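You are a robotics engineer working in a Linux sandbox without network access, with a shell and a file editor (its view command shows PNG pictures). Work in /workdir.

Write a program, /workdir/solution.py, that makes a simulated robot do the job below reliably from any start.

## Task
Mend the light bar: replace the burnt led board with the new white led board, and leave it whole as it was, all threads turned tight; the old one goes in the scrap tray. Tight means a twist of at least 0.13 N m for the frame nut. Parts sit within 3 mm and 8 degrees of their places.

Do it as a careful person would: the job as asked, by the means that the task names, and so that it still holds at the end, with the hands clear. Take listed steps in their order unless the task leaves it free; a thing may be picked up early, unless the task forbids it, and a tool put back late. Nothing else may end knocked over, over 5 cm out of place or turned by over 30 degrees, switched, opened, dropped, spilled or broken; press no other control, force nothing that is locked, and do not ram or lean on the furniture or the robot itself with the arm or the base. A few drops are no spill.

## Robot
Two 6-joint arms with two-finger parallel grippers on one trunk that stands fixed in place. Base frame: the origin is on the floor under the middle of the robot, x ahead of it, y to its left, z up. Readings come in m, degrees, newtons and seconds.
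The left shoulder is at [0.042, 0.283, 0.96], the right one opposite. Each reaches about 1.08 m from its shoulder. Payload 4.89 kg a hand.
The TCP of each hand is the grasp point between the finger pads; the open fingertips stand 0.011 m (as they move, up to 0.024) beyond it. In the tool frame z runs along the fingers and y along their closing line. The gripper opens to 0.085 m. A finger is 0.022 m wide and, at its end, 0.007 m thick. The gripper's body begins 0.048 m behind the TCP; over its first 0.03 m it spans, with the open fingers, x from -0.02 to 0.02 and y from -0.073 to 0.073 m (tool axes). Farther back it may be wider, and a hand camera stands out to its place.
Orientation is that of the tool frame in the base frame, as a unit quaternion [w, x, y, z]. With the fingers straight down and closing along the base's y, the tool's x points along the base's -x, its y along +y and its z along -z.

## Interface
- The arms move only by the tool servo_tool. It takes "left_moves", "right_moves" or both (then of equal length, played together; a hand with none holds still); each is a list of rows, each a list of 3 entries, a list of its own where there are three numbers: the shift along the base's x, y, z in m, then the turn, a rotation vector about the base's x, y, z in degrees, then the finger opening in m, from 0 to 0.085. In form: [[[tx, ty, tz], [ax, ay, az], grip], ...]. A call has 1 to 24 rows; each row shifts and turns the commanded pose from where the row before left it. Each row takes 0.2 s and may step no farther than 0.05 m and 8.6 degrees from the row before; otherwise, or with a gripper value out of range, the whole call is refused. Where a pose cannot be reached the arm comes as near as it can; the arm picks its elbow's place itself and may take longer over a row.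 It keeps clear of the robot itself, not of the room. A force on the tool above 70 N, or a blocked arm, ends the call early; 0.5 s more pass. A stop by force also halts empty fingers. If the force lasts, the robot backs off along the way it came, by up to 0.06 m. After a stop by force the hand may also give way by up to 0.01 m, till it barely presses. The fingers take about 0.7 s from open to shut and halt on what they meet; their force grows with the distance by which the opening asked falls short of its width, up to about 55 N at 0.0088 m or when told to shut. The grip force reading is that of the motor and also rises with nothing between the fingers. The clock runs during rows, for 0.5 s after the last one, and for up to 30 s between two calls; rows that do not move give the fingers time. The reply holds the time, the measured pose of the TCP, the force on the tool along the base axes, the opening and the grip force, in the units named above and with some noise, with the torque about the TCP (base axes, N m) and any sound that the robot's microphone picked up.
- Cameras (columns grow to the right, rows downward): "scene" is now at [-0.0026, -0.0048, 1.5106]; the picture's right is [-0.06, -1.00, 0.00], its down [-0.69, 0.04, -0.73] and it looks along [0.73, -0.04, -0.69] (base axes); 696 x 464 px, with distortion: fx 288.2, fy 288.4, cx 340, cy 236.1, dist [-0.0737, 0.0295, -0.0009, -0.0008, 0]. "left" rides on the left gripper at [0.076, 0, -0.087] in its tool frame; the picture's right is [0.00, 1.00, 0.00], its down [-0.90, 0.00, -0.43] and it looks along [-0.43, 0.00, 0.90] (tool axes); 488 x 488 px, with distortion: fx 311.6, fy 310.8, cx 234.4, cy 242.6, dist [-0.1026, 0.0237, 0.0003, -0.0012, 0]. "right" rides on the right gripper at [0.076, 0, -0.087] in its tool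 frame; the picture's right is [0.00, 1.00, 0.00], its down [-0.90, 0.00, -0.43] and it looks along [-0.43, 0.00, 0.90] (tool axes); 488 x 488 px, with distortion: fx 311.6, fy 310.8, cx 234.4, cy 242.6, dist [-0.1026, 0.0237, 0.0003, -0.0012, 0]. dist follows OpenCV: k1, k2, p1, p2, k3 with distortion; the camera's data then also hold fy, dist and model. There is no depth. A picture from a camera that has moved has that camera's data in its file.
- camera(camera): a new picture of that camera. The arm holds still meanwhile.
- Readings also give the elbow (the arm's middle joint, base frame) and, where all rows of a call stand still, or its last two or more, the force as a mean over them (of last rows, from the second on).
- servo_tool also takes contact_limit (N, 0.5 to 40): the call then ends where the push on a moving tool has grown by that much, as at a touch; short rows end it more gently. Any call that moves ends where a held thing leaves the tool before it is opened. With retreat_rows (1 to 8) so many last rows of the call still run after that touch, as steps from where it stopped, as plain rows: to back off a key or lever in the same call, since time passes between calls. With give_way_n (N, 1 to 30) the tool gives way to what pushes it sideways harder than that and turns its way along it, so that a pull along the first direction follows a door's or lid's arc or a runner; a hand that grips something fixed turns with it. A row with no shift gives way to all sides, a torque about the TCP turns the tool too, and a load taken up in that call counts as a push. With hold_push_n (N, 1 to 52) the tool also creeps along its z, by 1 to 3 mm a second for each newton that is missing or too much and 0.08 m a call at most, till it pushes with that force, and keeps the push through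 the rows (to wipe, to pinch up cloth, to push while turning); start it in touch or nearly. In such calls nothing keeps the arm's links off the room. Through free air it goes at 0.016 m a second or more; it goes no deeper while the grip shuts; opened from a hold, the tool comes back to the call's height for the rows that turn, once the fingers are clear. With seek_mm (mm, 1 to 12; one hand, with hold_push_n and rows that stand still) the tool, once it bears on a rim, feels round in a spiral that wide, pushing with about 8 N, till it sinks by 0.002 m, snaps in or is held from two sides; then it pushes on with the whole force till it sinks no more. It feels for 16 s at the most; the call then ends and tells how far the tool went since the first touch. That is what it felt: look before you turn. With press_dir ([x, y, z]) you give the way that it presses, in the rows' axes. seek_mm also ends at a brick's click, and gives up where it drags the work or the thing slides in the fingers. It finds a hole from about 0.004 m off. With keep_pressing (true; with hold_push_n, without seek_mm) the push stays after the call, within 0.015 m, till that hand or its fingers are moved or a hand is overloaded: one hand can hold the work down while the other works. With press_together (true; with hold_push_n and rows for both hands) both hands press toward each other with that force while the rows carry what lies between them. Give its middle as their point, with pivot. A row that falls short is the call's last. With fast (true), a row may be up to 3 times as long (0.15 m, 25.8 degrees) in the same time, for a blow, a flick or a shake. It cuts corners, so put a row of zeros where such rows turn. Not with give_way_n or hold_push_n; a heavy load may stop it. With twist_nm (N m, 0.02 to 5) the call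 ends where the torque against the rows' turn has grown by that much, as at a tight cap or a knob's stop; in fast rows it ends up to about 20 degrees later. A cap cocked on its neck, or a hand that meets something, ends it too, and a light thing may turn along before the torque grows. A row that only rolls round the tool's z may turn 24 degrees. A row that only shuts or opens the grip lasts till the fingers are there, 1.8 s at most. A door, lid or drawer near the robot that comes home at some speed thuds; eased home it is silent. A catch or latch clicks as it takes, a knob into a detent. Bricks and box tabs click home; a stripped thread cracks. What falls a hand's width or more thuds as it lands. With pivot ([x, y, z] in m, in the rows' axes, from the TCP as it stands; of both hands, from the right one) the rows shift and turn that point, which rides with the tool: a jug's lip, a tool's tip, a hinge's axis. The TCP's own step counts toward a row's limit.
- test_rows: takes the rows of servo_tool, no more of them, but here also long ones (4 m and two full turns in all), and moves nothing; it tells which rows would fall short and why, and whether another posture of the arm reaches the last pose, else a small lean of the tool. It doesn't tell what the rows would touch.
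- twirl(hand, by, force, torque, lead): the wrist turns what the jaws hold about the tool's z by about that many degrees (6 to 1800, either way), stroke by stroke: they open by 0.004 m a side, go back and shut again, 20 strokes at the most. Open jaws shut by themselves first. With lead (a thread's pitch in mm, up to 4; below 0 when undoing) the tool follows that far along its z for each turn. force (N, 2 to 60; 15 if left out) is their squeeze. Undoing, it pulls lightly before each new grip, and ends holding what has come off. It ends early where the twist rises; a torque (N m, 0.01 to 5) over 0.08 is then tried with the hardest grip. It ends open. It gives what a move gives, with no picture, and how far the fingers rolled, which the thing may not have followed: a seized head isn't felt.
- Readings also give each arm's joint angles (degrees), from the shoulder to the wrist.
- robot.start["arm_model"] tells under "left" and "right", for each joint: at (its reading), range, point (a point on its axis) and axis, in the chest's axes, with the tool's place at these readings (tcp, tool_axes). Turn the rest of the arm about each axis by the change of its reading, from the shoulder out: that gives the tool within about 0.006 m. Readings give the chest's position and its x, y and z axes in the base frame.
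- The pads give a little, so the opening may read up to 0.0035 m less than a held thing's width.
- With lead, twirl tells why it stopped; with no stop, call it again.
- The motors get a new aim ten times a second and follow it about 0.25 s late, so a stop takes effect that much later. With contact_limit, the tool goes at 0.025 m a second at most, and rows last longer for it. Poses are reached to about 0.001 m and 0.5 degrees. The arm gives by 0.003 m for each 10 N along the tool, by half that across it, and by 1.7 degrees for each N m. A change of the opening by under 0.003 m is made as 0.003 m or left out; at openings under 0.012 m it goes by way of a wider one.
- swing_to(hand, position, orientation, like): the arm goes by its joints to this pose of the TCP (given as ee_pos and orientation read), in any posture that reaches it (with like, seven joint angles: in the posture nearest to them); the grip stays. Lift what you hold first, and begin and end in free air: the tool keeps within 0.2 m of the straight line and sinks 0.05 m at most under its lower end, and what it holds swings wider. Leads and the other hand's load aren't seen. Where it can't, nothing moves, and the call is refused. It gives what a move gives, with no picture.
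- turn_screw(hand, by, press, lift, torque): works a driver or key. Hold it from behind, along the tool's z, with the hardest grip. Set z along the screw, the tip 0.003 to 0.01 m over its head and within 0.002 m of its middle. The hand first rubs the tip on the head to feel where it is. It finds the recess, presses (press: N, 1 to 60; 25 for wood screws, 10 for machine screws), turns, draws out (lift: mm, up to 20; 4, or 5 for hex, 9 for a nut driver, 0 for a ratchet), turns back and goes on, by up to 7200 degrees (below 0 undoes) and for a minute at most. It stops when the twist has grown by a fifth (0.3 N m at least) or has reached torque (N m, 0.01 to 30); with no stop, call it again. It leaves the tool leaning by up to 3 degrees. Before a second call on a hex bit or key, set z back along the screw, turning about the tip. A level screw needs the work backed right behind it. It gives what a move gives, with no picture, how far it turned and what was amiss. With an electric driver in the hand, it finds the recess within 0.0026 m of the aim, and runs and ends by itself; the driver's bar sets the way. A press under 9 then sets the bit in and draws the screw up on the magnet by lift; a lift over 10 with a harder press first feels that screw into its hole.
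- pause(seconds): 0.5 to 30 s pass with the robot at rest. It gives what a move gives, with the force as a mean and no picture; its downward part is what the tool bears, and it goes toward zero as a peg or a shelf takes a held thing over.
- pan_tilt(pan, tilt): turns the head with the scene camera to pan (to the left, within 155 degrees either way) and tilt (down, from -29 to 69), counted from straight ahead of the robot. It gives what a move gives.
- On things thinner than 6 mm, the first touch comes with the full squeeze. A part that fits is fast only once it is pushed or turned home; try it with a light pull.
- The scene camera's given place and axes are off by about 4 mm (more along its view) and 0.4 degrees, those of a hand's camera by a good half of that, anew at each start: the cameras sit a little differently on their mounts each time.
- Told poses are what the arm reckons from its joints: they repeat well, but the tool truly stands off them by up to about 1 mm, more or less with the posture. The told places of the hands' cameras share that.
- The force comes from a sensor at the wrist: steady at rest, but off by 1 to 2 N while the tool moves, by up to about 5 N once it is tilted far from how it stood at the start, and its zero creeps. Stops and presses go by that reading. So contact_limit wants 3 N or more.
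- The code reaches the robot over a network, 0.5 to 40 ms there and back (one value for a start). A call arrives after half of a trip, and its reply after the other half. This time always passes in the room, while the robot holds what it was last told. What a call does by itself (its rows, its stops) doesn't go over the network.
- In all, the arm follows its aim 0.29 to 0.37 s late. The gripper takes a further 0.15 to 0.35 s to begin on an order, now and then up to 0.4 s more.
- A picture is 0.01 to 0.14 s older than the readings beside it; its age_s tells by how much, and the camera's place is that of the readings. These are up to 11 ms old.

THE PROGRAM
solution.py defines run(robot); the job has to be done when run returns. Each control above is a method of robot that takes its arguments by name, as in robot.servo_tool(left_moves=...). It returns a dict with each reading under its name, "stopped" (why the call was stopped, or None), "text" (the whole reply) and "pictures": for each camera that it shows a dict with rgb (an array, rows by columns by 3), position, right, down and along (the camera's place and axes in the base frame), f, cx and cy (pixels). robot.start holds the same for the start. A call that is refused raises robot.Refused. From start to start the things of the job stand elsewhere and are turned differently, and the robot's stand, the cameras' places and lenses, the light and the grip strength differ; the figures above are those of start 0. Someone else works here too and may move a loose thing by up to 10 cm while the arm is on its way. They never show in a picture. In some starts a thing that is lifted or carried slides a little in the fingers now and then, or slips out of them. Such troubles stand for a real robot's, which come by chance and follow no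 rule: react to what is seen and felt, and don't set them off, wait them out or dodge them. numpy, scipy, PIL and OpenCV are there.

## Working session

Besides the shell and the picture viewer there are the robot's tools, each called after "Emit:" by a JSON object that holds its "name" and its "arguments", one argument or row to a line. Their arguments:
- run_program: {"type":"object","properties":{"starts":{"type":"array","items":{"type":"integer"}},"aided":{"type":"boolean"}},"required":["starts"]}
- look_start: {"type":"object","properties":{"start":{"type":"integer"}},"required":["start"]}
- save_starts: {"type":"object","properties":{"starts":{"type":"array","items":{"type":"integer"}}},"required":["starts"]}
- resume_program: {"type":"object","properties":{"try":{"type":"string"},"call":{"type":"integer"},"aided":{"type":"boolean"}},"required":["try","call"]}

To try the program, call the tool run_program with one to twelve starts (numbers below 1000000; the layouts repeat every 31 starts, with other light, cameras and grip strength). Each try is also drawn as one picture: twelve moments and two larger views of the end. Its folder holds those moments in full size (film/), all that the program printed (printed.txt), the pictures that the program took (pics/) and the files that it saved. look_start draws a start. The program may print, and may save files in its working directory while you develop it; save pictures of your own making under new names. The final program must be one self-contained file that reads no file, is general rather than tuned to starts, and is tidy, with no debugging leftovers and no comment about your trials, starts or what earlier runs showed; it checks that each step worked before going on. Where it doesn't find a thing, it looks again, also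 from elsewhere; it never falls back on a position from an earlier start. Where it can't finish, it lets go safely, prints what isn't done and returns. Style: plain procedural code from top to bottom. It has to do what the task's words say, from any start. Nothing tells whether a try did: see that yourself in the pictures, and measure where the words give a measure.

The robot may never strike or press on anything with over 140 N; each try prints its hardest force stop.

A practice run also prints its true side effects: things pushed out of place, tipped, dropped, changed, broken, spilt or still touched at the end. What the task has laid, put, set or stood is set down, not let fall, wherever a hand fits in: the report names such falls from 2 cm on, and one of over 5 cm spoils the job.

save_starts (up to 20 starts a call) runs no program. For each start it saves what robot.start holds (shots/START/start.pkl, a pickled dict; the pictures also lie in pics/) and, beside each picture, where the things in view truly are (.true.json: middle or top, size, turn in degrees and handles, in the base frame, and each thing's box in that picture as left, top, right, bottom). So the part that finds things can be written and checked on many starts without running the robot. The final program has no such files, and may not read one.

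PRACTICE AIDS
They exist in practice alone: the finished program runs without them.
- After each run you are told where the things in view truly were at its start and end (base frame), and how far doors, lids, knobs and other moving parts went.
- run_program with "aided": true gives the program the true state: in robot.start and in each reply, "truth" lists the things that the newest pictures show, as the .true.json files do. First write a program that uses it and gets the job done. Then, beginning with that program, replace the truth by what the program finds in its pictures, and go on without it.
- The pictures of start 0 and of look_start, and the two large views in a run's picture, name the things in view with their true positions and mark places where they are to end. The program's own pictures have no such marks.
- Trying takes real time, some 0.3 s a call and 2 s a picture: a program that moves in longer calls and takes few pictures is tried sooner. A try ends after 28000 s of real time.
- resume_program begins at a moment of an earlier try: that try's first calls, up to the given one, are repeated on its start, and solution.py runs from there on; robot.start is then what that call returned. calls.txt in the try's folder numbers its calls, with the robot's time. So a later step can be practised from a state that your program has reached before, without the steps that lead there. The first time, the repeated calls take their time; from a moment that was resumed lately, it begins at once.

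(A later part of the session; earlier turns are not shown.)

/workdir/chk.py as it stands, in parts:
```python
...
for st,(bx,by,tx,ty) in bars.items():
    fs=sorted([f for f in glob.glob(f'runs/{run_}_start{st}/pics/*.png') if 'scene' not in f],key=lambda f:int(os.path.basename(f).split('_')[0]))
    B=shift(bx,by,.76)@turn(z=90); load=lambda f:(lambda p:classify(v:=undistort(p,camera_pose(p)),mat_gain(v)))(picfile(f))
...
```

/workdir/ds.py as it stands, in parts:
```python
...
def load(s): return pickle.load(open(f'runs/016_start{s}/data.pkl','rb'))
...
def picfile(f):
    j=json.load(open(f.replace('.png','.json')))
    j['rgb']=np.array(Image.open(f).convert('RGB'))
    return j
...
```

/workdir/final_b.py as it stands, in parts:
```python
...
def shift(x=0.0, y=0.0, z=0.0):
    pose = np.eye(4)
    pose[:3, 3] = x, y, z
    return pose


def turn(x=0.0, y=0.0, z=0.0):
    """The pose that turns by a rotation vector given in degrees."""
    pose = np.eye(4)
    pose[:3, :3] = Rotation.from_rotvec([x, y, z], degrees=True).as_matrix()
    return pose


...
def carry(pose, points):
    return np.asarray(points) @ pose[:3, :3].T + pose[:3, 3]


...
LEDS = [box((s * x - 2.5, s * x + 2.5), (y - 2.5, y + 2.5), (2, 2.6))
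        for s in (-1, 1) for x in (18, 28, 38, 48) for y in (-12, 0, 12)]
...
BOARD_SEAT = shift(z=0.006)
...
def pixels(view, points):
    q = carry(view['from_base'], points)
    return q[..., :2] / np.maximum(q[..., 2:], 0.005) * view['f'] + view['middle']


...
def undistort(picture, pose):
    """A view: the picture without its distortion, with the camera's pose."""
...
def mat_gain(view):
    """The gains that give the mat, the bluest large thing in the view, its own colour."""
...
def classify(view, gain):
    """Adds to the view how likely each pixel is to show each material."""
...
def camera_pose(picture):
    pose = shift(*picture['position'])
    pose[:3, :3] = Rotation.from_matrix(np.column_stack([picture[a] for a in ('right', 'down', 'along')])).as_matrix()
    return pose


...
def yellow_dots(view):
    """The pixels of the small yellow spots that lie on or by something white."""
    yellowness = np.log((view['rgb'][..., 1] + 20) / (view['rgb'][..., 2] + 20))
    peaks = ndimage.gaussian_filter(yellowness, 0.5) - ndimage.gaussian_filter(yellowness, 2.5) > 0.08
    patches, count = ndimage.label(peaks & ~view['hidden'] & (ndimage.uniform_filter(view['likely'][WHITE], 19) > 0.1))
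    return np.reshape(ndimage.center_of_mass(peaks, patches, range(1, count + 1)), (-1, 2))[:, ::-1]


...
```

View /workdir/o.png

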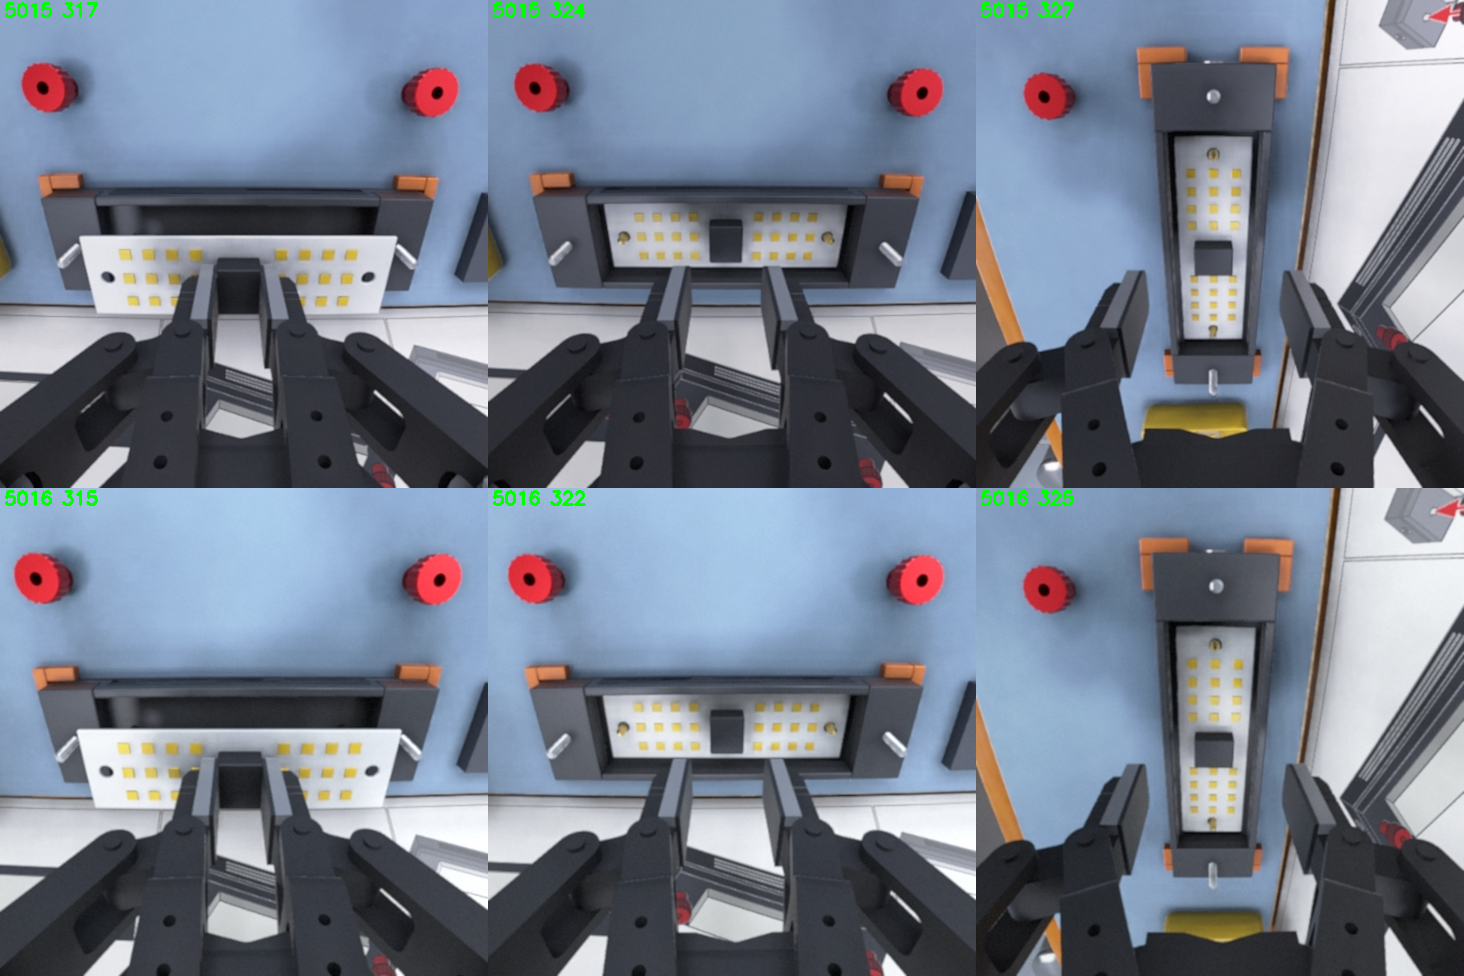

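Emit:
{"name": "run_program", "arguments": {
  "starts": [5024,5025,5026,5027,5028,5029,5030,5031,5032,5033,5034,5035],
  "aided": false
}}

```text
start 5024: the program ran to its end; ended at 1192 s after 506 calls; force stops 0; side effects: none; picture: runs/046_start5024/film.png
truly, at the start (base frame, m): white led board middle [0.717, -0.22, 0.775], turned -90.0 degrees; opal diffuser middle [0.82, 0.04, 0.791], turned -90.0 degrees; clamp frame middle [0.82, 0.04, 0.788], turned -90.0 degrees; frame nut middle [0.82, 0.126, 0.803], turned -90.0 degrees; frame nut middle [0.82, -0.046, 0.803], turned -90.0 degrees; lightbar scrap top [0.822, -0.215, 0.764], turned -90.0 degrees; light bar board middle [0.775, 0.04, 0.759], turned -90.0 degrees; scrap tray middle [0.822, -0.215, 0.773], turned -90.0 degrees; light bar housing middle [0.82, 0.04, 0.779], turned -90.0 degrees
truly, at the end (base frame, m): opal diffuser middle [0.82, 0.039, 0.791], turned -90.0 degrees; clamp frame middle [0.819, 0.039, 0.788], turned -90.0 degrees; frame nut middle [0.82, 0.126, 0.803], turned 121.0 degrees; frame nut middle [0.819, -0.046, 0.803], turned 122.0 degrees; burnt led board middle [0.822, -0.215, 0.771], turned -90.0 degrees; lightbar scrap top [0.822, -0.215, 0.764], turned -90.0 degrees
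truly, parts that move: near light head turns from -20 (shut) to 30 (open) degrees: 0 at the start, 0 to 0 on the way, 0 at the end; near light switch turns from -12 (shut) to 12 (open) degrees: 12 at the start, 12 to 12 on the way, 12 at the end; near dimmer dial turns from -120 (shut) to 120 (open) degrees: 0 at the start, 0 to 0 on the way, 0 at the end; touch panel turns from 21 (shut) to 50 (open) degrees: 20.7 at the start, 20.7 to 20.7 on the way, 20.7 at the end
The left nut is tight: 0.27 N m.
The right nut is tight: 0.26 N m.
The light bar is mended.

start 5025: the program ran to its end; ended at 1229 s after 509 calls; force stops 0; side effects: none; picture: runs/046_start5025/film.png
truly, at the start (base frame, m): white led board middle [0.782, 0.039, 0.767], turned 90.0 degrees; opal diffuser middle [0.92, 0.19, 0.791], turned -90.0 degrees; clamp frame middle [0.92, 0.19, 0.788], turned -90.0 degrees; frame nut middle [0.92, 0.276, 0.803], turned -90.0 degrees; frame nut middle [0.92, 0.104, 0.803], turned -90.0 degrees; lightbar scrap top [0.922, -0.065, 0.764], turned -90.0 degrees; scrap tray middle [0.922, -0.065, 0.773], turned -90.0 degrees
truly, at the end (base frame, m): opal diffuser middle [0.92, 0.19, 0.791], turned -90.0 degrees; clamp frame middle [0.92, 0.19, 0.788], turned -90.0 degrees; frame nut middle [0.92, 0.276, 0.803], turned 120.0 degrees; frame nut middle [0.92, 0.104, 0.803], turned 110.0 degrees; burnt led board middle [0.922, -0.065, 0.771], turned -90.0 degrees; lightbar scrap top [0.922, -0.065, 0.764], turned -90.0 degrees
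truly, parts that move: near dimmer dial turns from -120 (shut) to 120 (open) degrees: 0 at the start, 0 to 0 on the way, 0 at the end; near light head turns from -20 (shut) to 30 (open) degrees: 0 at the start, 0 to 0 on the way, 0 at the end; near light switch turns from -12 (shut) to 12 (open) degrees: 12 at the start, 12 to 12 on the way, 12 at the end
The frame is not in the fingers.
The left nut is tight: 0.27 N m.
The right nut is tight: 0.24 N m.
The light bar is mended.

start 5026: the program ran to its end; ended at 1246 s after 495 calls; force stops 0; side effects: none; picture: runs/046_start5026/film.png
truly, at the start (base frame, m): white led board middle [0.77, -0.065, 0.771], turned 64.0 degrees; opal diffuser middle [0.87, 0.09, 0.791], turned -90.0 degrees; clamp frame middle [0.87, 0.09, 0.788], turned -90.0 degrees; frame nut middle [0.87, 0.176, 0.803], turned -90.0 degrees; frame nut middle [0.87, 0.004, 0.803], turned -90.0 degrees; lightbar scrap top [0.872, -0.165, 0.764], turned -90.0 degrees; light bar board middle [0.825, 0.09, 0.759], turned -90.0 degrees; light bar housing middle [0.87, 0.09, 0.779], turned -90.0 degrees
truly, at the end (base frame, m): opal diffuser middle [0.87, 0.089, 0.791], turned -90.0 degrees; clamp frame middle [0.869, 0.089, 0.788], turned -90.0 degrees; frame nut middle [0.871, 0.175, 0.803], turned 112.0 degrees; frame nut middle [0.87, 0.003, 0.803], turned 102.0 degrees; burnt led board middle [0.872, -0.165, 0.771], turned -90.0 degrees; lightbar scrap top [0.872, -0.165, 0.764], turned -90.0 degrees
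truly, parts that move: near dimmer dial turns from -120 (shut) to 120 (open) degrees: 0 at the start, 0 to 0 on the way, 0 at the end; near light head turns from -20 (shut) to 30 (open) degrees: 0 at the start, 0 to 0 on the way, 0 at the end; near light switch turns from -12 (shut) to 12 (open) degrees: 12 at the start, 12 to 12 on the way, 12 at the end; touch panel turns from 21 (shut) to 50 (open) degrees: 20.7 at the start, 20.7 to 20.7 on the way, 20.7 at the end
The left nut is tight: 0.24 N m.
The right nut is tight: 0.25 N m.
The light bar is mended.

start 5027: the program ran to its end; ended at 1404 s after 591 calls; force stops 0; side effects: none; picture: runs/046_start5027/film.png
truly, at the start (base frame, m): white led board middle [0.715, -0.14, 0.771], turned 87.0 degrees; opal diffuser middle [0.82, 0.19, 0.791], turned -90.0 degrees; clamp frame middle [0.82, 0.19, 0.788], turned -90.0 degrees; frame nut middle [0.82, 0.276, 0.803], turned -90.0 degrees; frame nut middle [0.82, 0.104, 0.803], turned -90.0 degrees; lightbar scrap top [0.822, -0.065, 0.764], turned -90.0 degrees; scrap tray middle [0.822, -0.065, 0.773], turned -90.0 degrees
truly, at the end (base frame, m): opal diffuser middle [0.819, 0.19, 0.791], turned -91.0 degrees; clamp frame middle [0.82, 0.19, 0.788], turned -91.0 degrees; frame nut middle [0.821, 0.276, 0.803], turned 86.0 degrees; frame nut middle [0.819, 0.104, 0.803], turned 120.0 degrees; burnt led board middle [0.821, -0.066, 0.771], turned -90.0 degrees; lightbar scrap top [0.822, -0.065, 0.764], turned -90.0 degrees
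truly, parts that move: near dimmer dial turns from -120 (shut) to 120 (open) degrees: 0 at the start, 0 to 0 on the way, 0 at the end; near light head turns from -20 (shut) to 30 (open) degrees: 0 at the start, 0 to 0 on the way, 0 at the end; near light switch turns from -12 (shut) to 12 (open) degrees: 12 at the start, 12 to 12 on the way, 12 at the end; right clamp knob turns from 0 (shut) to 120 (open) degrees: 0 at the start, 0 to 0 on the way, 0 at the end; touch panel turns from 21 (shut) to 50 (open) degrees: 20.7 at the start, 20.7 to 20.7 on the way, 20.7 at the end; right spring contact slides from 0 (shut) to 4 (open) mm: -0 at the start, -0 to -0 on the way, -0 at the end
The left nut does not stand free.
The left nut is tight: 0.24 N m.
The right nut is tight: 0.24 N m.
The light bar is mended.

start 5028: the program ran to its end; ended at 1192 s after 487 calls; force stops 0; side effects: none; picture: runs/046_start5028/film.png
truly, at the start (base frame, m): white led board middle [0.849, -0.055, 0.767], turned -4.0 degrees; opal diffuser middle [0.87, 0.09, 0.791], turned -90.0 degrees; clamp frame middle [0.87, 0.09, 0.788], turned -90.0 degrees; frame nut middle [0.87, 0.176, 0.803], turned -90.0 degrees; frame nut middle [0.87, 0.004, 0.803], turned -90.0 degrees; lightbar scrap top [0.854, -0.203, 0.764], turned 85.0 degrees
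truly, at the end (base frame, m): opal diffuser middle [0.869, 0.089, 0.791], turned -91.0 degrees; clamp frame middle [0.869, 0.089, 0.788], turned -90.0 degrees; frame nut middle [0.87, 0.175, 0.803], turned 109.0 degrees; frame nut middle [0.869, 0.003, 0.803], turned 117.0 degrees; burnt led board middle [0.854, -0.203, 0.771], turned -95.0 degrees; lightbar scrap top [0.854, -0.203, 0.764], turned 85.0 degrees
truly, parts that move: near light head turns from -20 (shut) to 30 (open) degrees: 0 at the start, 0 to 0 on the way, 0 at the end; near light switch turns from -12 (shut) to 12 (open) degrees: 12 at the start, 12 to 12 on the way, 12 at the end; near dimmer dial turns from -120 (shut) to 120 (open) degrees: 0 at the start, 0 to 0 on the way, 0 at the end; touch panel turns from 21 (shut) to 50 (open) degrees: 20.7 at the start, 20.7 to 20.7 on the way, 20.7 at the end; right clamp knob turns from 0 (shut) to 120 (open) degrees: 0 at the start, 0 to 0 on the way, 0 at the end
The left nut is tight: 0.28 N m.
The right nut is tight: 0.24 N m.
The light bar is mended.

start 5029: the program ran to its end; ended at 1227 s after 495 calls; force stops 0; side effects: none; picture: runs/046_start5029/film.png
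truly, at the start (base frame, m): white led board middle [0.768, -0.097, 0.775], turned 91.0 degrees; opal diffuser middle [0.87, 0.14, 0.791], turned -90.0 degrees; clamp frame middle [0.87, 0.14, 0.788], turned -90.0 degrees; frame nut middle [0.87, 0.226, 0.803], turned -90.0 degrees; frame nut middle [0.87, 0.054, 0.803], turned -90.0 degrees; lightbar scrap top [0.872, -0.115, 0.764], turned -90.0 degrees; light bar board middle [0.825, 0.14, 0.759], turned -90.0 degrees; light bar housing middle [0.87, 0.14, 0.779], turned -90.0 degrees
truly, at the end (base frame, m): opal diffuser middle [0.87, 0.14, 0.791], turned -90.0 degrees; clamp frame middle [0.87, 0.139, 0.788], turned -90.0 degrees; frame nut middle [0.871, 0.225, 0.803], turned 116.0 degrees; frame nut middle [0.87, 0.053, 0.803], turned 119.0 degrees; burnt led board middle [0.873, -0.115, 0.771], turned -90.0 degrees; lightbar scrap top [0.872, -0.115, 0.764], turned -90.0 degrees
truly, parts that move: near dimmer dial turns from -120 (shut) to 120 (open) degrees: 0 at the start, 0 to 0 on the way, 0 at the end; near light head turns from -20 (shut) to 30 (open) degrees: 0 at the start, 0 to 0 on the way, 0 at the end; near light switch turns from -12 (shut) to 12 (open) degrees: 12 at the start, 12 to 12 on the way, 12 at the end
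The left nut is tight: 0.24 N m.
The right nut is tight: 0.26 N m.
The light bar is mended.

start 5030: the program ran to its end; ended at 1245 s after 505 calls; force stops 0; side effects: none; picture: runs/046_start5030/film.png
truly, at the start (base frame, m): white led board middle [0.794, -0.21, 0.772], turned 90.0 degrees; opal diffuser middle [0.87, -0.01, 0.791], turned -90.0 degrees; clamp frame middle [0.87, -0.01, 0.788], turned -90.0 degrees; frame nut middle [0.87, 0.076, 0.803], turned -90.0 degrees; frame nut middle [0.87, -0.096, 0.803], turned -90.0 degrees; lightbar scrap top [0.872, -0.265, 0.764], turned -90.0 degrees; scrap tray middle [0.872, -0.265, 0.773], turned -90.0 degrees; stylus middle [1.016, -0.4, 0.753], turned -78.0 degrees; light bar board middle [0.825, -0.01, 0.759], turned -90.0 degrees
truly, at the end (base frame, m): opal diffuser middle [0.868, -0.011, 0.791], turned -90.0 degrees; clamp frame middle [0.868, -0.01, 0.788], turned -90.0 degrees; frame nut middle [0.869, 0.076, 0.803], turned 123.0 degrees; frame nut middle [0.869, -0.096, 0.803], turned 112.0 degrees; burnt led board middle [0.872, -0.266, 0.771], turned -90.0 degrees; lightbar scrap top [0.872, -0.265, 0.764], turned -90.0 degrees
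truly, parts that move: near light head turns from -20 (shut) to 30 (open) degrees: 0 at the start, 0 to 0 on the way, 0 at the end; near light switch turns from -12 (shut) to 12 (open) degrees: 12 at the start, 12 to 12 on the way, 12 at the end; near dimmer dial turns from -120 (shut) to 120 (open) degrees: 0 at the start, 0 to 0 on the way, 0 at the end; touch panel turns from 21 (shut) to 50 (open) degrees: 20.7 at the start, 20.7 to 20.7 on the way, 20.7 at the end
The left nut is tight: 0.27 N m.
The right nut is tight: 0.27 N m.
The light bar is mended.

start 5031: the program ran to its end; ended at 1270 s after 535 calls; force stops 0; side effects: none; picture: runs/046_start5031/film.png
truly, at the start (base frame, m): white led board middle [0.729, -0.212, 0.775], turned 87.0 degrees; opal diffuser middle [0.82, 0.09, 0.791], turned -90.0 degrees; clamp frame middle [0.82, 0.09, 0.788], turned -90.0 degrees; frame nut middle [0.82, 0.176, 0.803], turned -90.0 degrees; frame nut middle [0.82, 0.004, 0.803], turned -90.0 degrees; lightbar scrap top [0.822, -0.165, 0.764], turned -90.0 degrees; scrap tray middle [0.822, -0.165, 0.773], turned -90.0 degrees
truly, at the end (base frame, m): opal diffuser middle [0.82, 0.089, 0.791], turned -91.0 degrees; clamp frame middle [0.82, 0.089, 0.788], turned -91.0 degrees; frame nut middle [0.821, 0.175, 0.803], turned 103.0 degrees; frame nut middle [0.819, 0.003, 0.803], turned 108.0 degrees; burnt led board middle [0.822, -0.165, 0.771], turned -90.0 degrees; lightbar scrap top [0.822, -0.165, 0.764], turned -90.0 degrees
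truly, parts that move: near light head turns from -20 (shut) to 30 (open) degrees: 0 at the start, 0 to 0 on the way, 0 at the end; near light switch turns from -12 (shut) to 12 (open) degrees: 12 at the start, 12 to 12 on the way, 12 at the end; near dimmer dial turns from -120 (shut) to 120 (open) degrees: 0 at the start, 0 to 0 on the way, 0 at the end; touch panel turns from 21 (shut) to 50 (open) degrees: 20.7 at the start, 20.7 to 20.7 on the way, 20.7 at the end
The left nut is tight: 0.25 N m.
The right nut is tight: 0.26 N m.
The light bar is mended.

start 5032: the program ran to its end; ended at 1249 s after 502 calls; force stops 0; side effects: none; picture: runs/046_start5032/film.png
truly, at the start (base frame, m): white led board middle [0.701, -0.133, 0.771], turned 119.0 degrees; opal diffuser middle [0.82, 0.04, 0.791], turned -90.0 degrees; clamp frame middle [0.82, 0.04, 0.788], turned -90.0 degrees; frame nut middle [0.82, 0.126, 0.803], turned -90.0 degrees; frame nut middle [0.82, -0.046, 0.803], turned -90.0 degrees; lightbar scrap top [0.822, -0.215, 0.764], turned -90.0 degrees; scrap tray middle [0.822, -0.215, 0.773], turned -90.0 degrees; light bar board middle [0.775, 0.04, 0.759], turned -90.0 degrees; light bar housing middle [0.82, 0.04, 0.779], turned -90.0 degrees; light bar leaflet middle [0.976, 0.04, 0.883], turned -90.0 degrees; sticky notes middle [0.97, 0.31, 0.755], turned -97.0 degrees; mug middle [0.98, 0.45, 0.797], turned -30.0 degrees
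truly, at the end (base frame, m): opal diffuser middle [0.819, 0.04, 0.791], turned -90.0 degrees; clamp frame middle [0.819, 0.04, 0.788], turned -90.0 degrees; frame nut middle [0.819, 0.127, 0.803], turned 125.0 degrees; frame nut middle [0.819, -0.045, 0.803], turned 126.0 degrees; burnt led board middle [0.822, -0.214, 0.771], turned -91.0 degrees; lightbar scrap top [0.822, -0.215, 0.764], turned -90.0 degrees
truly, parts that move: near light head turns from -20 (shut) to 30 (open) degrees: 0 at the start, 0 to 0 on the way, 0 at the end; near light switch turns from -12 (shut) to 12 (open) degrees: 12 at the start, 12 to 12 on the way, 12 at the end; near dimmer dial turns from -120 (shut) to 120 (open) degrees: 0 at the start, 0 to 0 on the way, 0 at the end; touch panel turns from 21 (shut) to 50 (open) degrees: 20.7 at the start, 20.7 to 20.7 on the way, 20.7 at the end
The left nut is tight: 0.25 N m.
The right nut is tight: 0.24 N m.
The light bar is mended.

start 5033: the program ran to its end; ended at 1246 s after 503 calls; force stops 0; side effects: none; picture: runs/046_start5033/film.png
truly, at the start (base frame, m): white led board middle [0.747, -0.268, 0.768], turned 69.0 degrees; opal diffuser middle [0.87, 0.09, 0.791], turned -90.0 degrees; clamp frame middle [0.87, 0.09, 0.788], turned -90.0 degrees; frame nut middle [0.87, 0.176, 0.803], turned -90.0 degrees; frame nut middle [0.87, 0.004, 0.803], turned -90.0 degrees; lightbar scrap top [0.872, -0.165, 0.764], turned -90.0 degrees; light bar board middle [0.825, 0.09, 0.759], turned -90.0 degrees; light bar housing middle [0.87, 0.09, 0.779], turned -90.0 degrees; scrap tray middle [0.872, -0.165, 0.773], turned -90.0 degrees; light bar leaflet middle [1.026, 0.09, 0.883], turned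 -90.0 degrees; sticky notes middle [1.02, 0.36, 0.755], turned -97.0 degrees
truly, at the end (base frame, m): opal diffuser middle [0.87, 0.089, 0.791], turned -91.0 degrees; clamp frame middle [0.87, 0.089, 0.788], turned -91.0 degrees; frame nut middle [0.871, 0.176, 0.803], turned 111.0 degrees; frame nut middle [0.869, 0.004, 0.803], turned 117.0 degrees; burnt led board middle [0.872, -0.164, 0.771], turned -90.0 degrees; lightbar scrap top [0.872, -0.165, 0.764], turned -90.0 degrees
truly, parts that move: near light head turns from -20 (shut) to 30 (open) degrees: 0 at the start, 0 to 0 on the way, 0 at the end; near light switch turns from -12 (shut) to 12 (open) degrees: 12 at the start, 12 to 12 on the way, 12 at the end; near dimmer dial turns from -120 (shut) to 120 (open) degrees: 0 at the start, 0 to 0 on the way, 0 at the end; touch panel turns from 21 (shut) to 50 (open) degrees: 20.7 at the start, 20.7 to 20.7 on the way, 20.7 at the end; right clamp knob turns from 0 (shut) to 120 (open) degrees: 0 at the start, 0 to 0 on the way, 0 at the end
The left nut is tight: 0.25 N m.
The right nut is tight: 0.29 N m.
The light bar is mended.

start 5034: the program ran to its end; ended at 1333 s after 539 calls; force stops 0; side effects: none; picture: runs/046_start5034/film.png
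truly, at the start (base frame, m): white led board middle [0.904, -0.063, 0.803], turned -111.0 degrees; opal diffuser middle [0.87, 0.09, 0.791], turned -90.0 degrees; clamp frame middle [0.87, 0.09, 0.788], turned -90.0 degrees; frame nut middle [0.87, 0.176, 0.803], turned -90.0 degrees; frame nut middle [0.87, 0.004, 0.803], turned -90.0 degrees; lightbar scrap top [0.872, -0.165, 0.764], turned -90.0 degrees; scrap tray middle [0.872, -0.165, 0.773], turned -90.0 degrees; light bar board middle [0.825, 0.09, 0.759], turned -90.0 degrees; light bar housing middle [0.87, 0.09, 0.779], turned -90.0 degrees; sticky notes middle [1.02, 0.36, 0.755], turned -97.0 degrees; light bar leaflet middle [1.026, 0.09, 0.883], turned -90.0 degrees; mug middle [1.03, 0.5, 0.797], turned -30.0 degrees
truly, at the end (base frame, m): opal diffuser middle [0.87, 0.089, 0.791], turned -90.0 degrees; clamp frame middle [0.87, 0.09, 0.788], turned -90.0 degrees; frame nut middle [0.87, 0.176, 0.803], turned 111.0 degrees; frame nut middle [0.869, 0.004, 0.803], turned 117.0 degrees; burnt led board middle [0.873, -0.166, 0.771], turned -89.0 degrees; lightbar scrap top [0.872, -0.165, 0.764], turned -90.0 degrees
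truly, parts that move: right clamp knob turns from 0 (shut) to 120 (open) degrees: 0 at the start, 0 to 0 on the way, 0 at the end; touch panel turns from 21 (shut) to 50 (open) degrees: 20.7 at the start, 20.7 to 20.7 on the way, 20.7 at the end; left clamp knob turns from 0 (shut) to 120 (open) degrees: 0 at the start, 0 to 0 on the way, 0 at the end; near dimmer dial turns from -120 (shut) to 120 (open) degrees: 0 at the start, 0 to 0 on the way, 0 at the end; near light head turns from -20 (shut) to 30 (open) degrees: 0 at the start, 0 to 0 on the way, 0 at the end; right spring contact slides from 0 (shut) to 4 (open) mm: -0 at the start, -0 to -0 on the way, -0 at the end; left spring contact slides from 0 (shut) to 4 (open) mm: -0 at the start, -0 to -0 on the way, -0 at the end; near light switch turns from -12 (shut) to 12 (open) degrees: 12 at the start, 12 to 12 on the way, 12 at the end
The left nut is tight: 0.29 N m.
The right nut is tight: 0.25 N m.
The light bar is mended.

start 5035: the program ran to its end; ended at 1223 s after 524 calls; force stops 0; side effects: none; picture: runs/046_start5035/film.png
truly, at the start (base frame, m): white led board middle [0.826, -0.188, 0.772], turned 88.0 degrees; opal diffuser middle [0.92, 0.14, 0.791], turned -90.0 degrees; clamp frame middle [0.92, 0.14, 0.788], turned -90.0 degrees; frame nut middle [0.92, 0.226, 0.803], turned -90.0 degrees; frame nut middle [0.92, 0.054, 0.803], turned -90.0 degrees; lightbar scrap top [0.818, 0.015, 0.764], turned 84.0 degrees; scrap tray middle [0.818, 0.015, 0.773], turned 84.0 degrees
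truly, at the end (base frame, m): opal diffuser middle [0.919, 0.14, 0.791], turned -90.0 degrees; clamp frame middle [0.919, 0.14, 0.788], turned -90.0 degrees; frame nut middle [0.921, 0.226, 0.803], turned 113.0 degrees; frame nut middle [0.919, 0.054, 0.803], turned 115.0 degrees; burnt led board middle [0.818, 0.015, 0.771], turned -96.0 degrees; lightbar scrap top [0.818, 0.015, 0.764], turned 84.0 degrees
truly, parts that move: near light head turns from -20 (shut) to 30 (open) degrees: 0 at the start, 0 to 0 on the way, 0 at the end; near light switch turns from -12 (shut) to 12 (open) degrees: 12 at the start, 12 to 12 on the way, 12 at the end; near dimmer dial turns from -120 (shut) to 120 (open) degrees: 0 at the start, 0 to 0 on the way, 0 at the end; right clamp knob turns from 0 (shut) to 120 (open) degrees: 0 at the start, 0 to 0 on the way, 0 at the end; touch panel turns from 21 (shut) to 50 (open) degrees: 20.7 at the start, 20.7 to 20.7 on the way, 20.7 at the end
The left nut is tight: 0.27 N m.
The right nut is tight: 0.26 N m.
The light bar is mended.
```

```bash
cd /workdir && md5sum solution.py final_b.py && cat > chk2.py <<'E'
from rv import *
import rv,sys,json
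rv.dev=lambda *a:None
run_,bars=sys.argv[1],json.loads(sys.argv[2]); cells=[]
def top(v,T,half=(0.115,0.042),z=0.0,px=0.00105):
    x,y=np.meshgrid(np.arange(half[0],-half[0],-px),np.arange(-half[1],half[1],px))
    uv=np.float32(pixels(v,carry(T,np.dstack([x,y,np.full_like(x,z)]))))
    return (255*(cv2.remap(v['rgb'],uv,None,cv2.INTER_LINEAR).clip(0,255)/255)**.8).astype(np.uint8)
for st,(bx,by,tx,ty) in bars.items():
    fs=sorted([f for f in glob.glob(f'runs/{run_}_start{st}/pics/*.png') if 'scene' not in f],key=lambda f:int(os.path.basename(f).split('_')[0]))
    B=shift(bx,by,.76)@turn(z=90); load=lambda f:(lambda p:classify(v:=undistort(p,camera_pose(p)),mat_gain(v)))(picfile(f))
    best=None
    for f in fs[len(fs)//3:-8]:
        v=load(f); leds=carry(B@BOARD_SEAT,np.array([l.mean(0) for l in LEDS])); d=yellow_dots(v)
        if len(d)>10:
            dist=KDTree(d).query(pixels(v,leds))[0]
            score=np.minimum(dist,12).mean()
            if len(d)>=18 and (best is None or score<best[0]): best=(score,v,f)
    print(st,best[2],round(best[0],1))
    row=[top(best[1],B,z=.008),top(load(fs[-2]),B,z=.04),top(load(fs[-1]),shift(tx,ty,.76)@turn(z=90),z=.008)]
    im=np.ascontiguousarray(np.hstack(row)); cv2.putText(im,st,(2,12),0,.45,(0,255,0),1); cells.append(np.pad(im,((0,4),(0,8),(0,0))))
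h=(len(cells)+1)//2
while len(cells)<2*h: cells.append(np.zeros_like(cells[0]))
cv2.imwrite('o.png',np.hstack([np.vstack(cells[:h]),np.vstack(cells[h:])])[...,::-1])
E
python3 chk2.py 046 '{"5024":[0.82,0.04,0.822,-0.215],"5025":[0.92,0.19,0.922,-0.065],"5026":[0.87,0.09,0.872,-0.165],"5027":[0.82,0.19,0.822,-0.065],"5028":[0.87,0.09,0.854,-0.203],"5029":[0.87,0.14,0.872,-0.115],"5030":[0.87,-0.01,0.872,-0.265],"5031":[0.82,0.09,0.822,-0.165],"5032":[0.82,0.04,0.822,-0.215],"5033":[0.87,0.09,0.872,-0.165],"5034":[0.87,0.09,0.872,-0.165],"5035":[0.92,0.14,0.818,0.015]}'
```

```text
8f9078e3582540d43e193ececd6ad5b9  solution.py
8f9078e3582540d43e193ececd6ad5b9  final_b.py
5024 runs/046_start5024/pics/322_right.png 3.1
5025 runs/046_start5025/pics/325_left.png 3.9
5026 runs/046_start5026/pics/318_left.png 6.2
5027 runs/046_start5027/pics/324_left.png 8.3
5028 runs/046_start5028/pics/313_right.png 2.7
5029 runs/046_start5029/pics/325_left.png 3.8
5030 runs/046_start5030/pics/331_left.png 3.1
5031 runs/046_start5031/pics/325_left.png 4.1
5032 runs/046_start5032/pics/327_left.png 1.4
5033 runs/046_start5033/pics/321_right.png 1.3
5034 runs/046_start5034/pics/369_left.png 2.5
5035 runs/046_start5035/pics/329_left.png 2.5
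```

View /workdir/o.png

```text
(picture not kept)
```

```bash
cd /workdir && grep -n "does not stand free\|is not in the fingers" solution.py; ls runs/046_start5027/pics | grep png | tr '\n' ' '; echo; ls runs/046_start5025/pics | grep png | tr '\n' ' '; echo; grep -il "thud\|crack" runs/046_*/calls.txt runs/046_*/printed.txt; head -5 runs/046_start5027/calls.txt
```

```text
1024:        print(f'The {name} is not in the fingers.')
1111:            print(f'The {name} does not stand free.')
000_left.png 000_right.png 000_scene.png 003_scene.png 006_left.png 011_right.png 016_left.png 020_left.png 025_right.png 030_left.png 034_left.png 121_left.png 125_left.png 132_left.png 135_left.png 139_left.png 215_left.png 218_left.png 226_left.png 229_left.png 232_left.png 238_left.png 242_left.png 249_left.png 252_left.png 255_left.png 262_left.png 265_left.png 272_left.png 277_right.png 281_left.png 287_left.png 291_left.png 298_left.png 301_left.png 304_left.png 310_left.png 314_left.png 321_left.png 324_left.png 327_left.png 333_left.png 337_left.png 344_left.png 347_left.png 350_left.png 356_left.png 360_left.png 367_left.png 370_left.png 373_left.png 376_left.png 379_left.png 382_left.png 385_left.png 388_left.png 395_left.png 398_left.png 405_left.png 408_left.png 415_left.png 418_left.png 425_left.png 428_left.png 431_left.png 437_left.png 440_left.png 448_left.png 452_left.png 458_left.png 461_left.png 468_left.png 471_left.png 478_left.png 481_left.png 555_left.png 558_left.png 564_left.png 567_left.png 640_left.png 644_right.png 
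000_left.png 000_right.png 000_scene.png 004_scene.png 007_left.png 013_right.png 018_left.png 021_left.png 026_right.png 031_left.png 035_left.png 122_left.png 126_left.png 133_left.png 136_left.png 140_left.png 216_left.png 219_left.png 227_left.png 230_left.png 233_left.png 239_left.png 243_left.png 250_left.png 253_left.png 256_left.png 263_left.png 266_left.png 273_left.png 278_right.png 282_left.png 288_left.png 292_left.png 299_left.png 302_left.png 305_left.png 311_left.png 315_left.png 322_left.png 325_left.png 328_left.png 334_left.png 338_left.png 345_left.png 348_left.png 351_left.png 359_left.png 362_left.png 366_left.png 372_left.png 375_left.png 382_left.png 385_left.png 392_left.png 395_left.png 470_left.png 473_left.png 479_left.png 482_left.png 557_left.png 561_right.png 
1 1.9 s servo_tool
2 4.7 s servo_tool
3 4.8 s camera
4 8.3 s servo_tool
5 9.3 s pause
```

```bash
cd /workdir && python3 - <<'E'
import cv2,numpy as np
L=[('5027',n) for n in (370,373,376,379,382,385,388,398,408,418,428,431,437,440,452,458,468,478)]+[('5025',n) for n in (348,351,359,362,366,372)]
c=[]
for st,n in L:
    im=cv2.imread(f'runs/046_start{st}/pics/{n:03d}_left.png'); im=(255*(im/255)**.8).astype(np.uint8); im=cv2.resize(im,(270,270),interpolation=cv2.INTER_AREA)
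    cv2.putText(im,f'{st} {n}',(4,14),0,.5,(0,255,0),1); c.append(im)
cv2.imwrite('o.png',np.vstack([np.hstack(c[i:i+6]) for i in range(0,24,6)]))
E
sed -n 1085,1135p solution.py
```

```text
    if z > 0.025 or abs(x) > 0.14 or abs(y) > 0.062:
        return None
    if abs(x) - 0.107 > abs(y) - 0.035:
        return STATE['bar'] @ shift(np.sign(x) * max(abs(x), 0.12), y, z) @ turn(z=90 + 90 * np.sign(x))
    return STATE['bar'] @ shift(x, np.sign(y) * max(abs(y), 0.041 if abs(x) < 0.055 else 0.048), z) @ turn(z=-90)


def nut_holds(name, angle):
    """Ways to put the fingers round a dropped nut, near this heading and on bare mat first."""
    nut = STATE['places'][name]
    view = look_over(*nut[:2, 3], 0.12)
    fingers = [(MAT, box((-13, 13), (s * 15, s * 31), [-8])) for s in (-1, 1)]
    holds = [level(nut @ MIDDLE, (angle + more + 90) % 180 - 90) @ shift(aside / 1000)
             for more in (0, 90, 25, -25, 65, -65) for aside in (0, 3.5, -3.5, 7, -7)]
    holds.sort(key=lambda hold: max(clutter(view, name, fingers, hold), 0.01))
    return holds if beside_bar(nut) is None else [beside_bar(nut)] + holds


def stand_up(name):
    """Sees to it that the nut stands free on its foot: takes a dropped one to a clear place and tips it up there."""
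    width, ground, blocked = NUT_PART['width'], None, STATE['blocked']
    for _ in range(14):
        nut = STATE['places'][name]
        if tilt(nut) < 30 and beside_bar(nut) is None and not (blocked and nut[2, 3] < STATE['mat'] + 0.01):
            return
        if ground is None:
            print(f'The {name} does not stand free.')
            ground = free_place(name, STATE['bar'] @ shift(0.24, 0.1), PARTS['frame']['room'])
        lying = 30 < tilt(nut) < 150
        foot_side = np.degrees(np.arctan2(-nut[1, 2], -nut[0, 2])) if lying else 60
        if gap(nut, ground) < 0.04 and abs(foot_side - 60) < 25:
            hand, lean = 'left', tilt(nut) - 60 if lying else 30
            start = shift(*(nut @ HEAD)[:2, 3], STATE['mat'] + 0.011) @ turn(z=foot_side) @ pinch(width, lean)
            end = level(ground, 130) @ pinch(width, -60)
        else:
            middle = nut_holds(name, foot_side)[len(blocked)]
            pairs = [(middle @ pinch(width, lean), level(ground, heading(middle) + spin) @ pinch(width, lean))
                     for spin in (60 - foot_side, 0) for lean in (0, 10, -10, 20, -20)]
            hand, (start, end) = easiest([(each, pair, pair) for pair in pairs for each in HANDS])
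        grip = inverse(nut) @ start
        goal = end @ inverse(grip)
        if approach(hand, name, nut, grip) and lift(hand, name):
            blocked.clear()
            lay_down(hand, raised(goal, STATE['mat'] - lowest(name, goal)))
    raise RuntimeError(f'the {name} could not be stood up')


# ---------------------------------------------------------------- the steps of the job

def make_ready(name):
    """Finds the new board. If it stands aslant, takes its raised end by the edges and lays it flat."""
```

View /workdir/o.png

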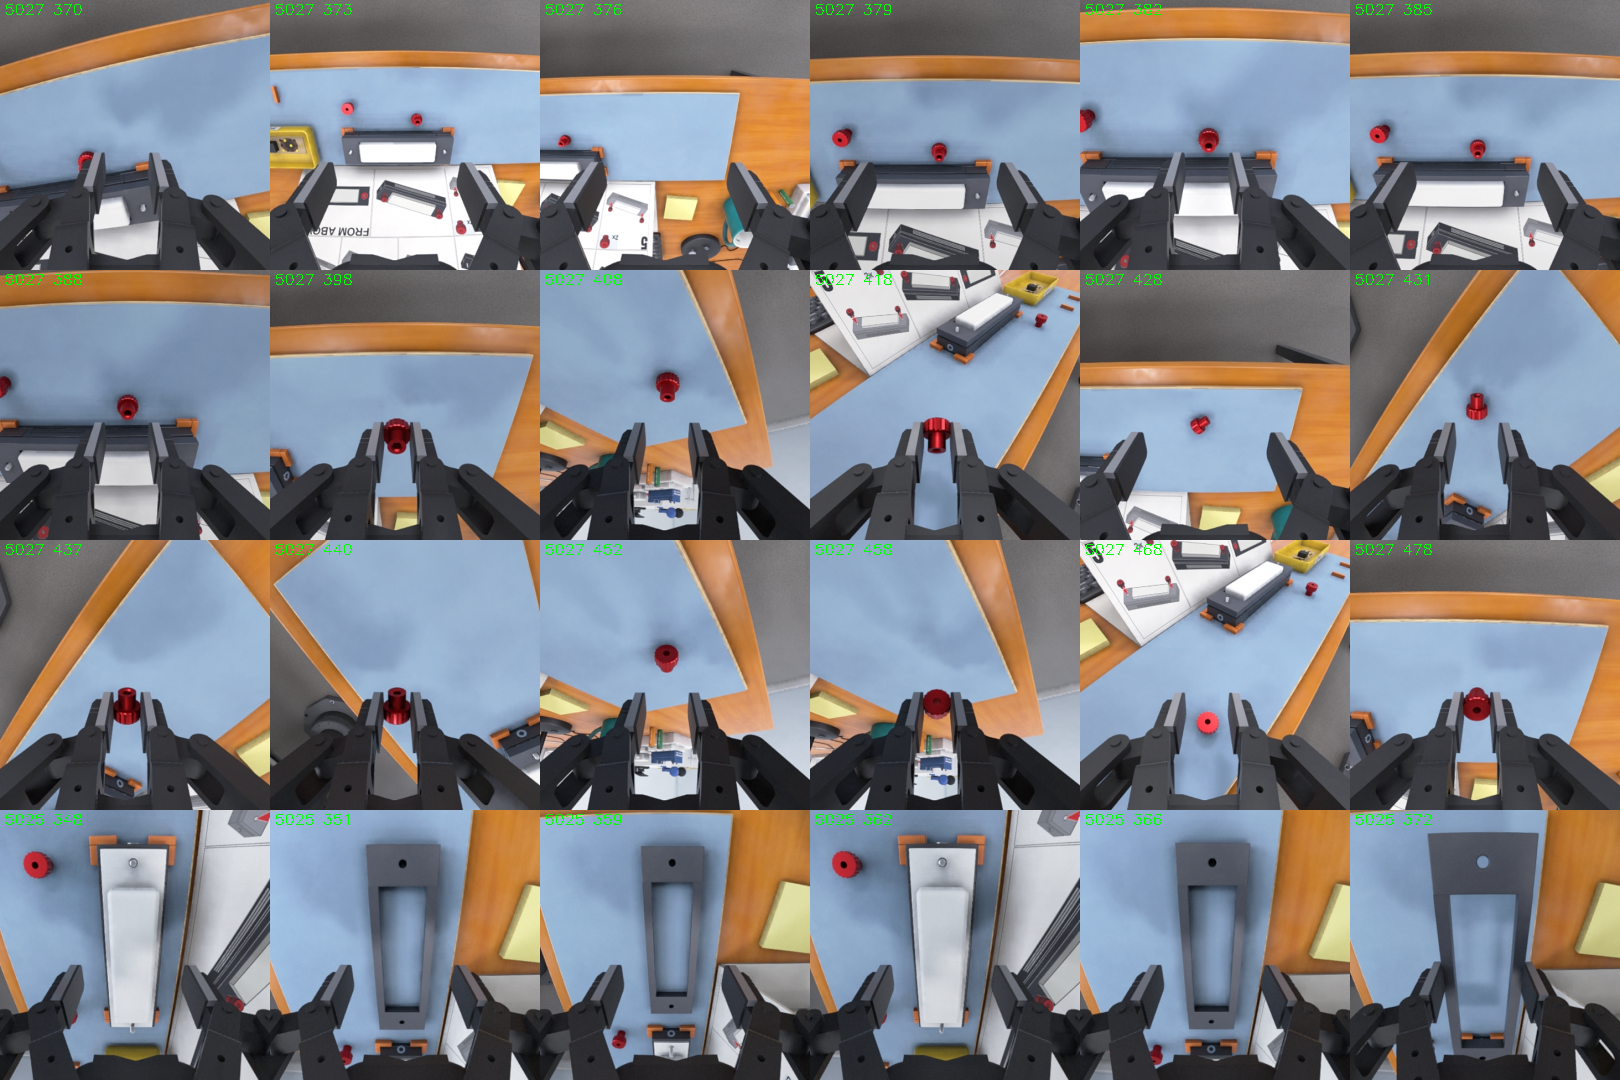

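```bash
cd /workdir && python3 - <<'E'
import cv2,numpy as np
L=[('5027',n) for n in (125,132,135,139,215,218,226,229,232,238,242,249,252,255,262,265,291,298,301,314,321,324,337,344,347,360,367,370)]
c=[]
for st,n in L:
    im=cv2.imread(f'runs/046_start{st}/pics/{n:03d}_left.png'); im=(255*(im/255)**.8).astype(np.uint8); im=cv2.resize(im,(240,240),interpolation=cv2.INTER_AREA)
    cv2.putText(im,f'{st} {n}',(4,14),0,.5,(0,255,0),1); c.append(im)
cv2.imwrite('o.png',np.vstack([np.hstack(c[i:i+7]) for i in range(0,28,7)]))
E
```

```text
(no output)
```

View /workdir/o.png

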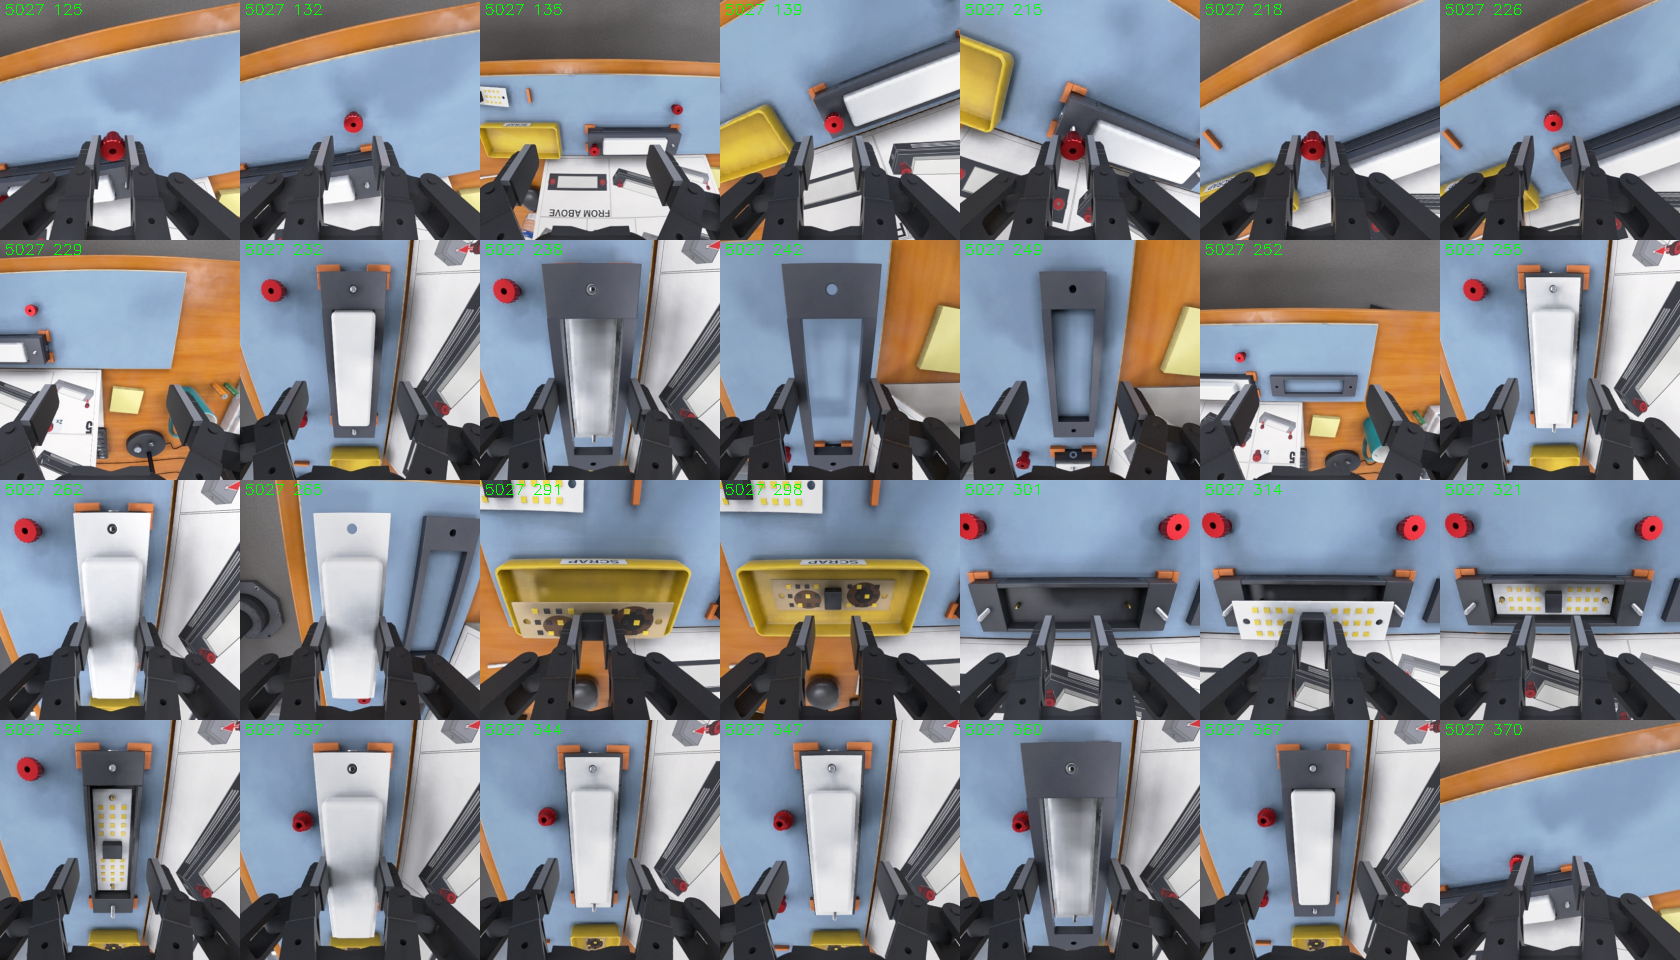

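```bash
cd /workdir && python3 - <<'E'
import cv2,numpy as np
L=[('5027',n) for n in (265,272,324,327,333,337)]
c=[]
for st,n in L:
    im=cv2.imread(f'runs/046_start{st}/pics/{n:03d}_left.png'); im=(255*(im/255)**.8).astype(np.uint8)
    cv2.putText(im,f'{st} {n}',(4,14),0,.5,(0,255,0),1); c.append(im)
cv2.imwrite('o.png',np.vstack([np.hstack(c[i:i+3]) for i in range(0,6,3)]))
import json
for n in (265,272,324,327,333,337):
    j=json.load(open(f'runs/046_start5027/pics/{n:03d}_left.json')); print(n,{k:np.round(j[k],3).tolist() for k in ('position','right','along')})
E
sed -n 322,340p runs/046_start5027/calls.txt; grep -n "^def " solution.py | sed -n 60,140p
```

```text
265 {'position': [0.726, 0.516, 0.923], 'right': [1.0, -0.002, 0.0], 'along': [-0.001, -0.425, -0.905]}
272 {'position': [0.726, 0.517, 0.92], 'right': [1.0, -0.002, -0.008], 'along': [-0.008, -0.425, -0.905]}
324 {'position': [0.819, 0.275, 0.929], 'right': [1.0, 0.002, -0.002], 'along': [-0.001, -0.428, -0.904]}
327 {'position': [0.725, 0.517, 0.92], 'right': [1.0, -0.006, 0.001], 'along': [-0.002, -0.43, -0.903]}
333 {'position': [0.726, 0.517, 0.922], 'right': [1.0, -0.007, 0.001], 'along': [-0.002, -0.43, -0.903]}
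337 {'position': [0.819, 0.276, 0.923], 'right': [1.0, -0.007, 0.001], 'along': [-0.002, -0.429, -0.903]}
322 771.3 s camera
323 775.5 s servo_tool
324 776.6 s pause
325 776.6 s camera
326 779.5 s servo_tool
327 780.5 s pause
328 780.5 s camera
329 783.7 s servo_tool
330 784.7 s pause
331 784.7 s camera
332 787.3 s servo_tool
333 788.4 s pause
334 788.4 s camera
335 791.7 s servo_tool
336 792.7 s pause
337 792.7 s camera
338 795.0 s servo_tool
339 796.1 s pause
340 796.1 s camera
677:def resting_nuts(view, guess):
695:def fit_nut(view, guess):
709:def match(view, name, guess, spread=None):
733:def best_match(view, name, guesses):
740:def slants(view, name, guess):
752:def yellow_dots(view):
760:def led_guesses(view):
789:def spot(view, name):
804:def search(name):
819:def locate(name, guess):
827:def clutter(view, name, area, pose):
835:def free_place(name, near, size=None):
859:def pinch(width, lean):
864:def grasp(name, lean):
871:def facing(hand, pose, more=0):
877:def cramped(name, pose):
886:def choose_grasp(name, pose, goal):
907:def holding(hand):
912:def in_hand(hand):
917:def over(name, pose):
922:def felt(hand, name):
931:def backed(pose, distance):
937:def approach(hand, name, pose, grip):
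955:def reach_for(name, goal, survey=None):
978:def check_grip(hand):
997:def lift(hand, name):
1019:def release(hand):
1034:def bring(hand, place):
1054:def lower(hand, pose, slow=0.012):
1069:def lay_down(hand, place):
1082:def beside_bar(nut):
1092:def nut_holds(name, angle):
1103:def stand_up(name):
1134:def make_ready(name):
1156:def lay_aside(name):
1167:def tray_floor():
1172:def in_tray(name):
1179:def scrap(name):
1205:def recheck(name):
1212:def seated(name):
1219:def put_on(name):
1245:def swing(hand, nut, start, end):
1251:def regrip(hand, nut, angle, opening):
1259:def comes_off(hand, idle):
1271:def unscrew(name):
1289:def start_nut(name):
1309:def tighten(hand, nut):
1324:def screw_on(name):
1345:def prepare():
1358:def let_go():
1375:def run(robot):
```

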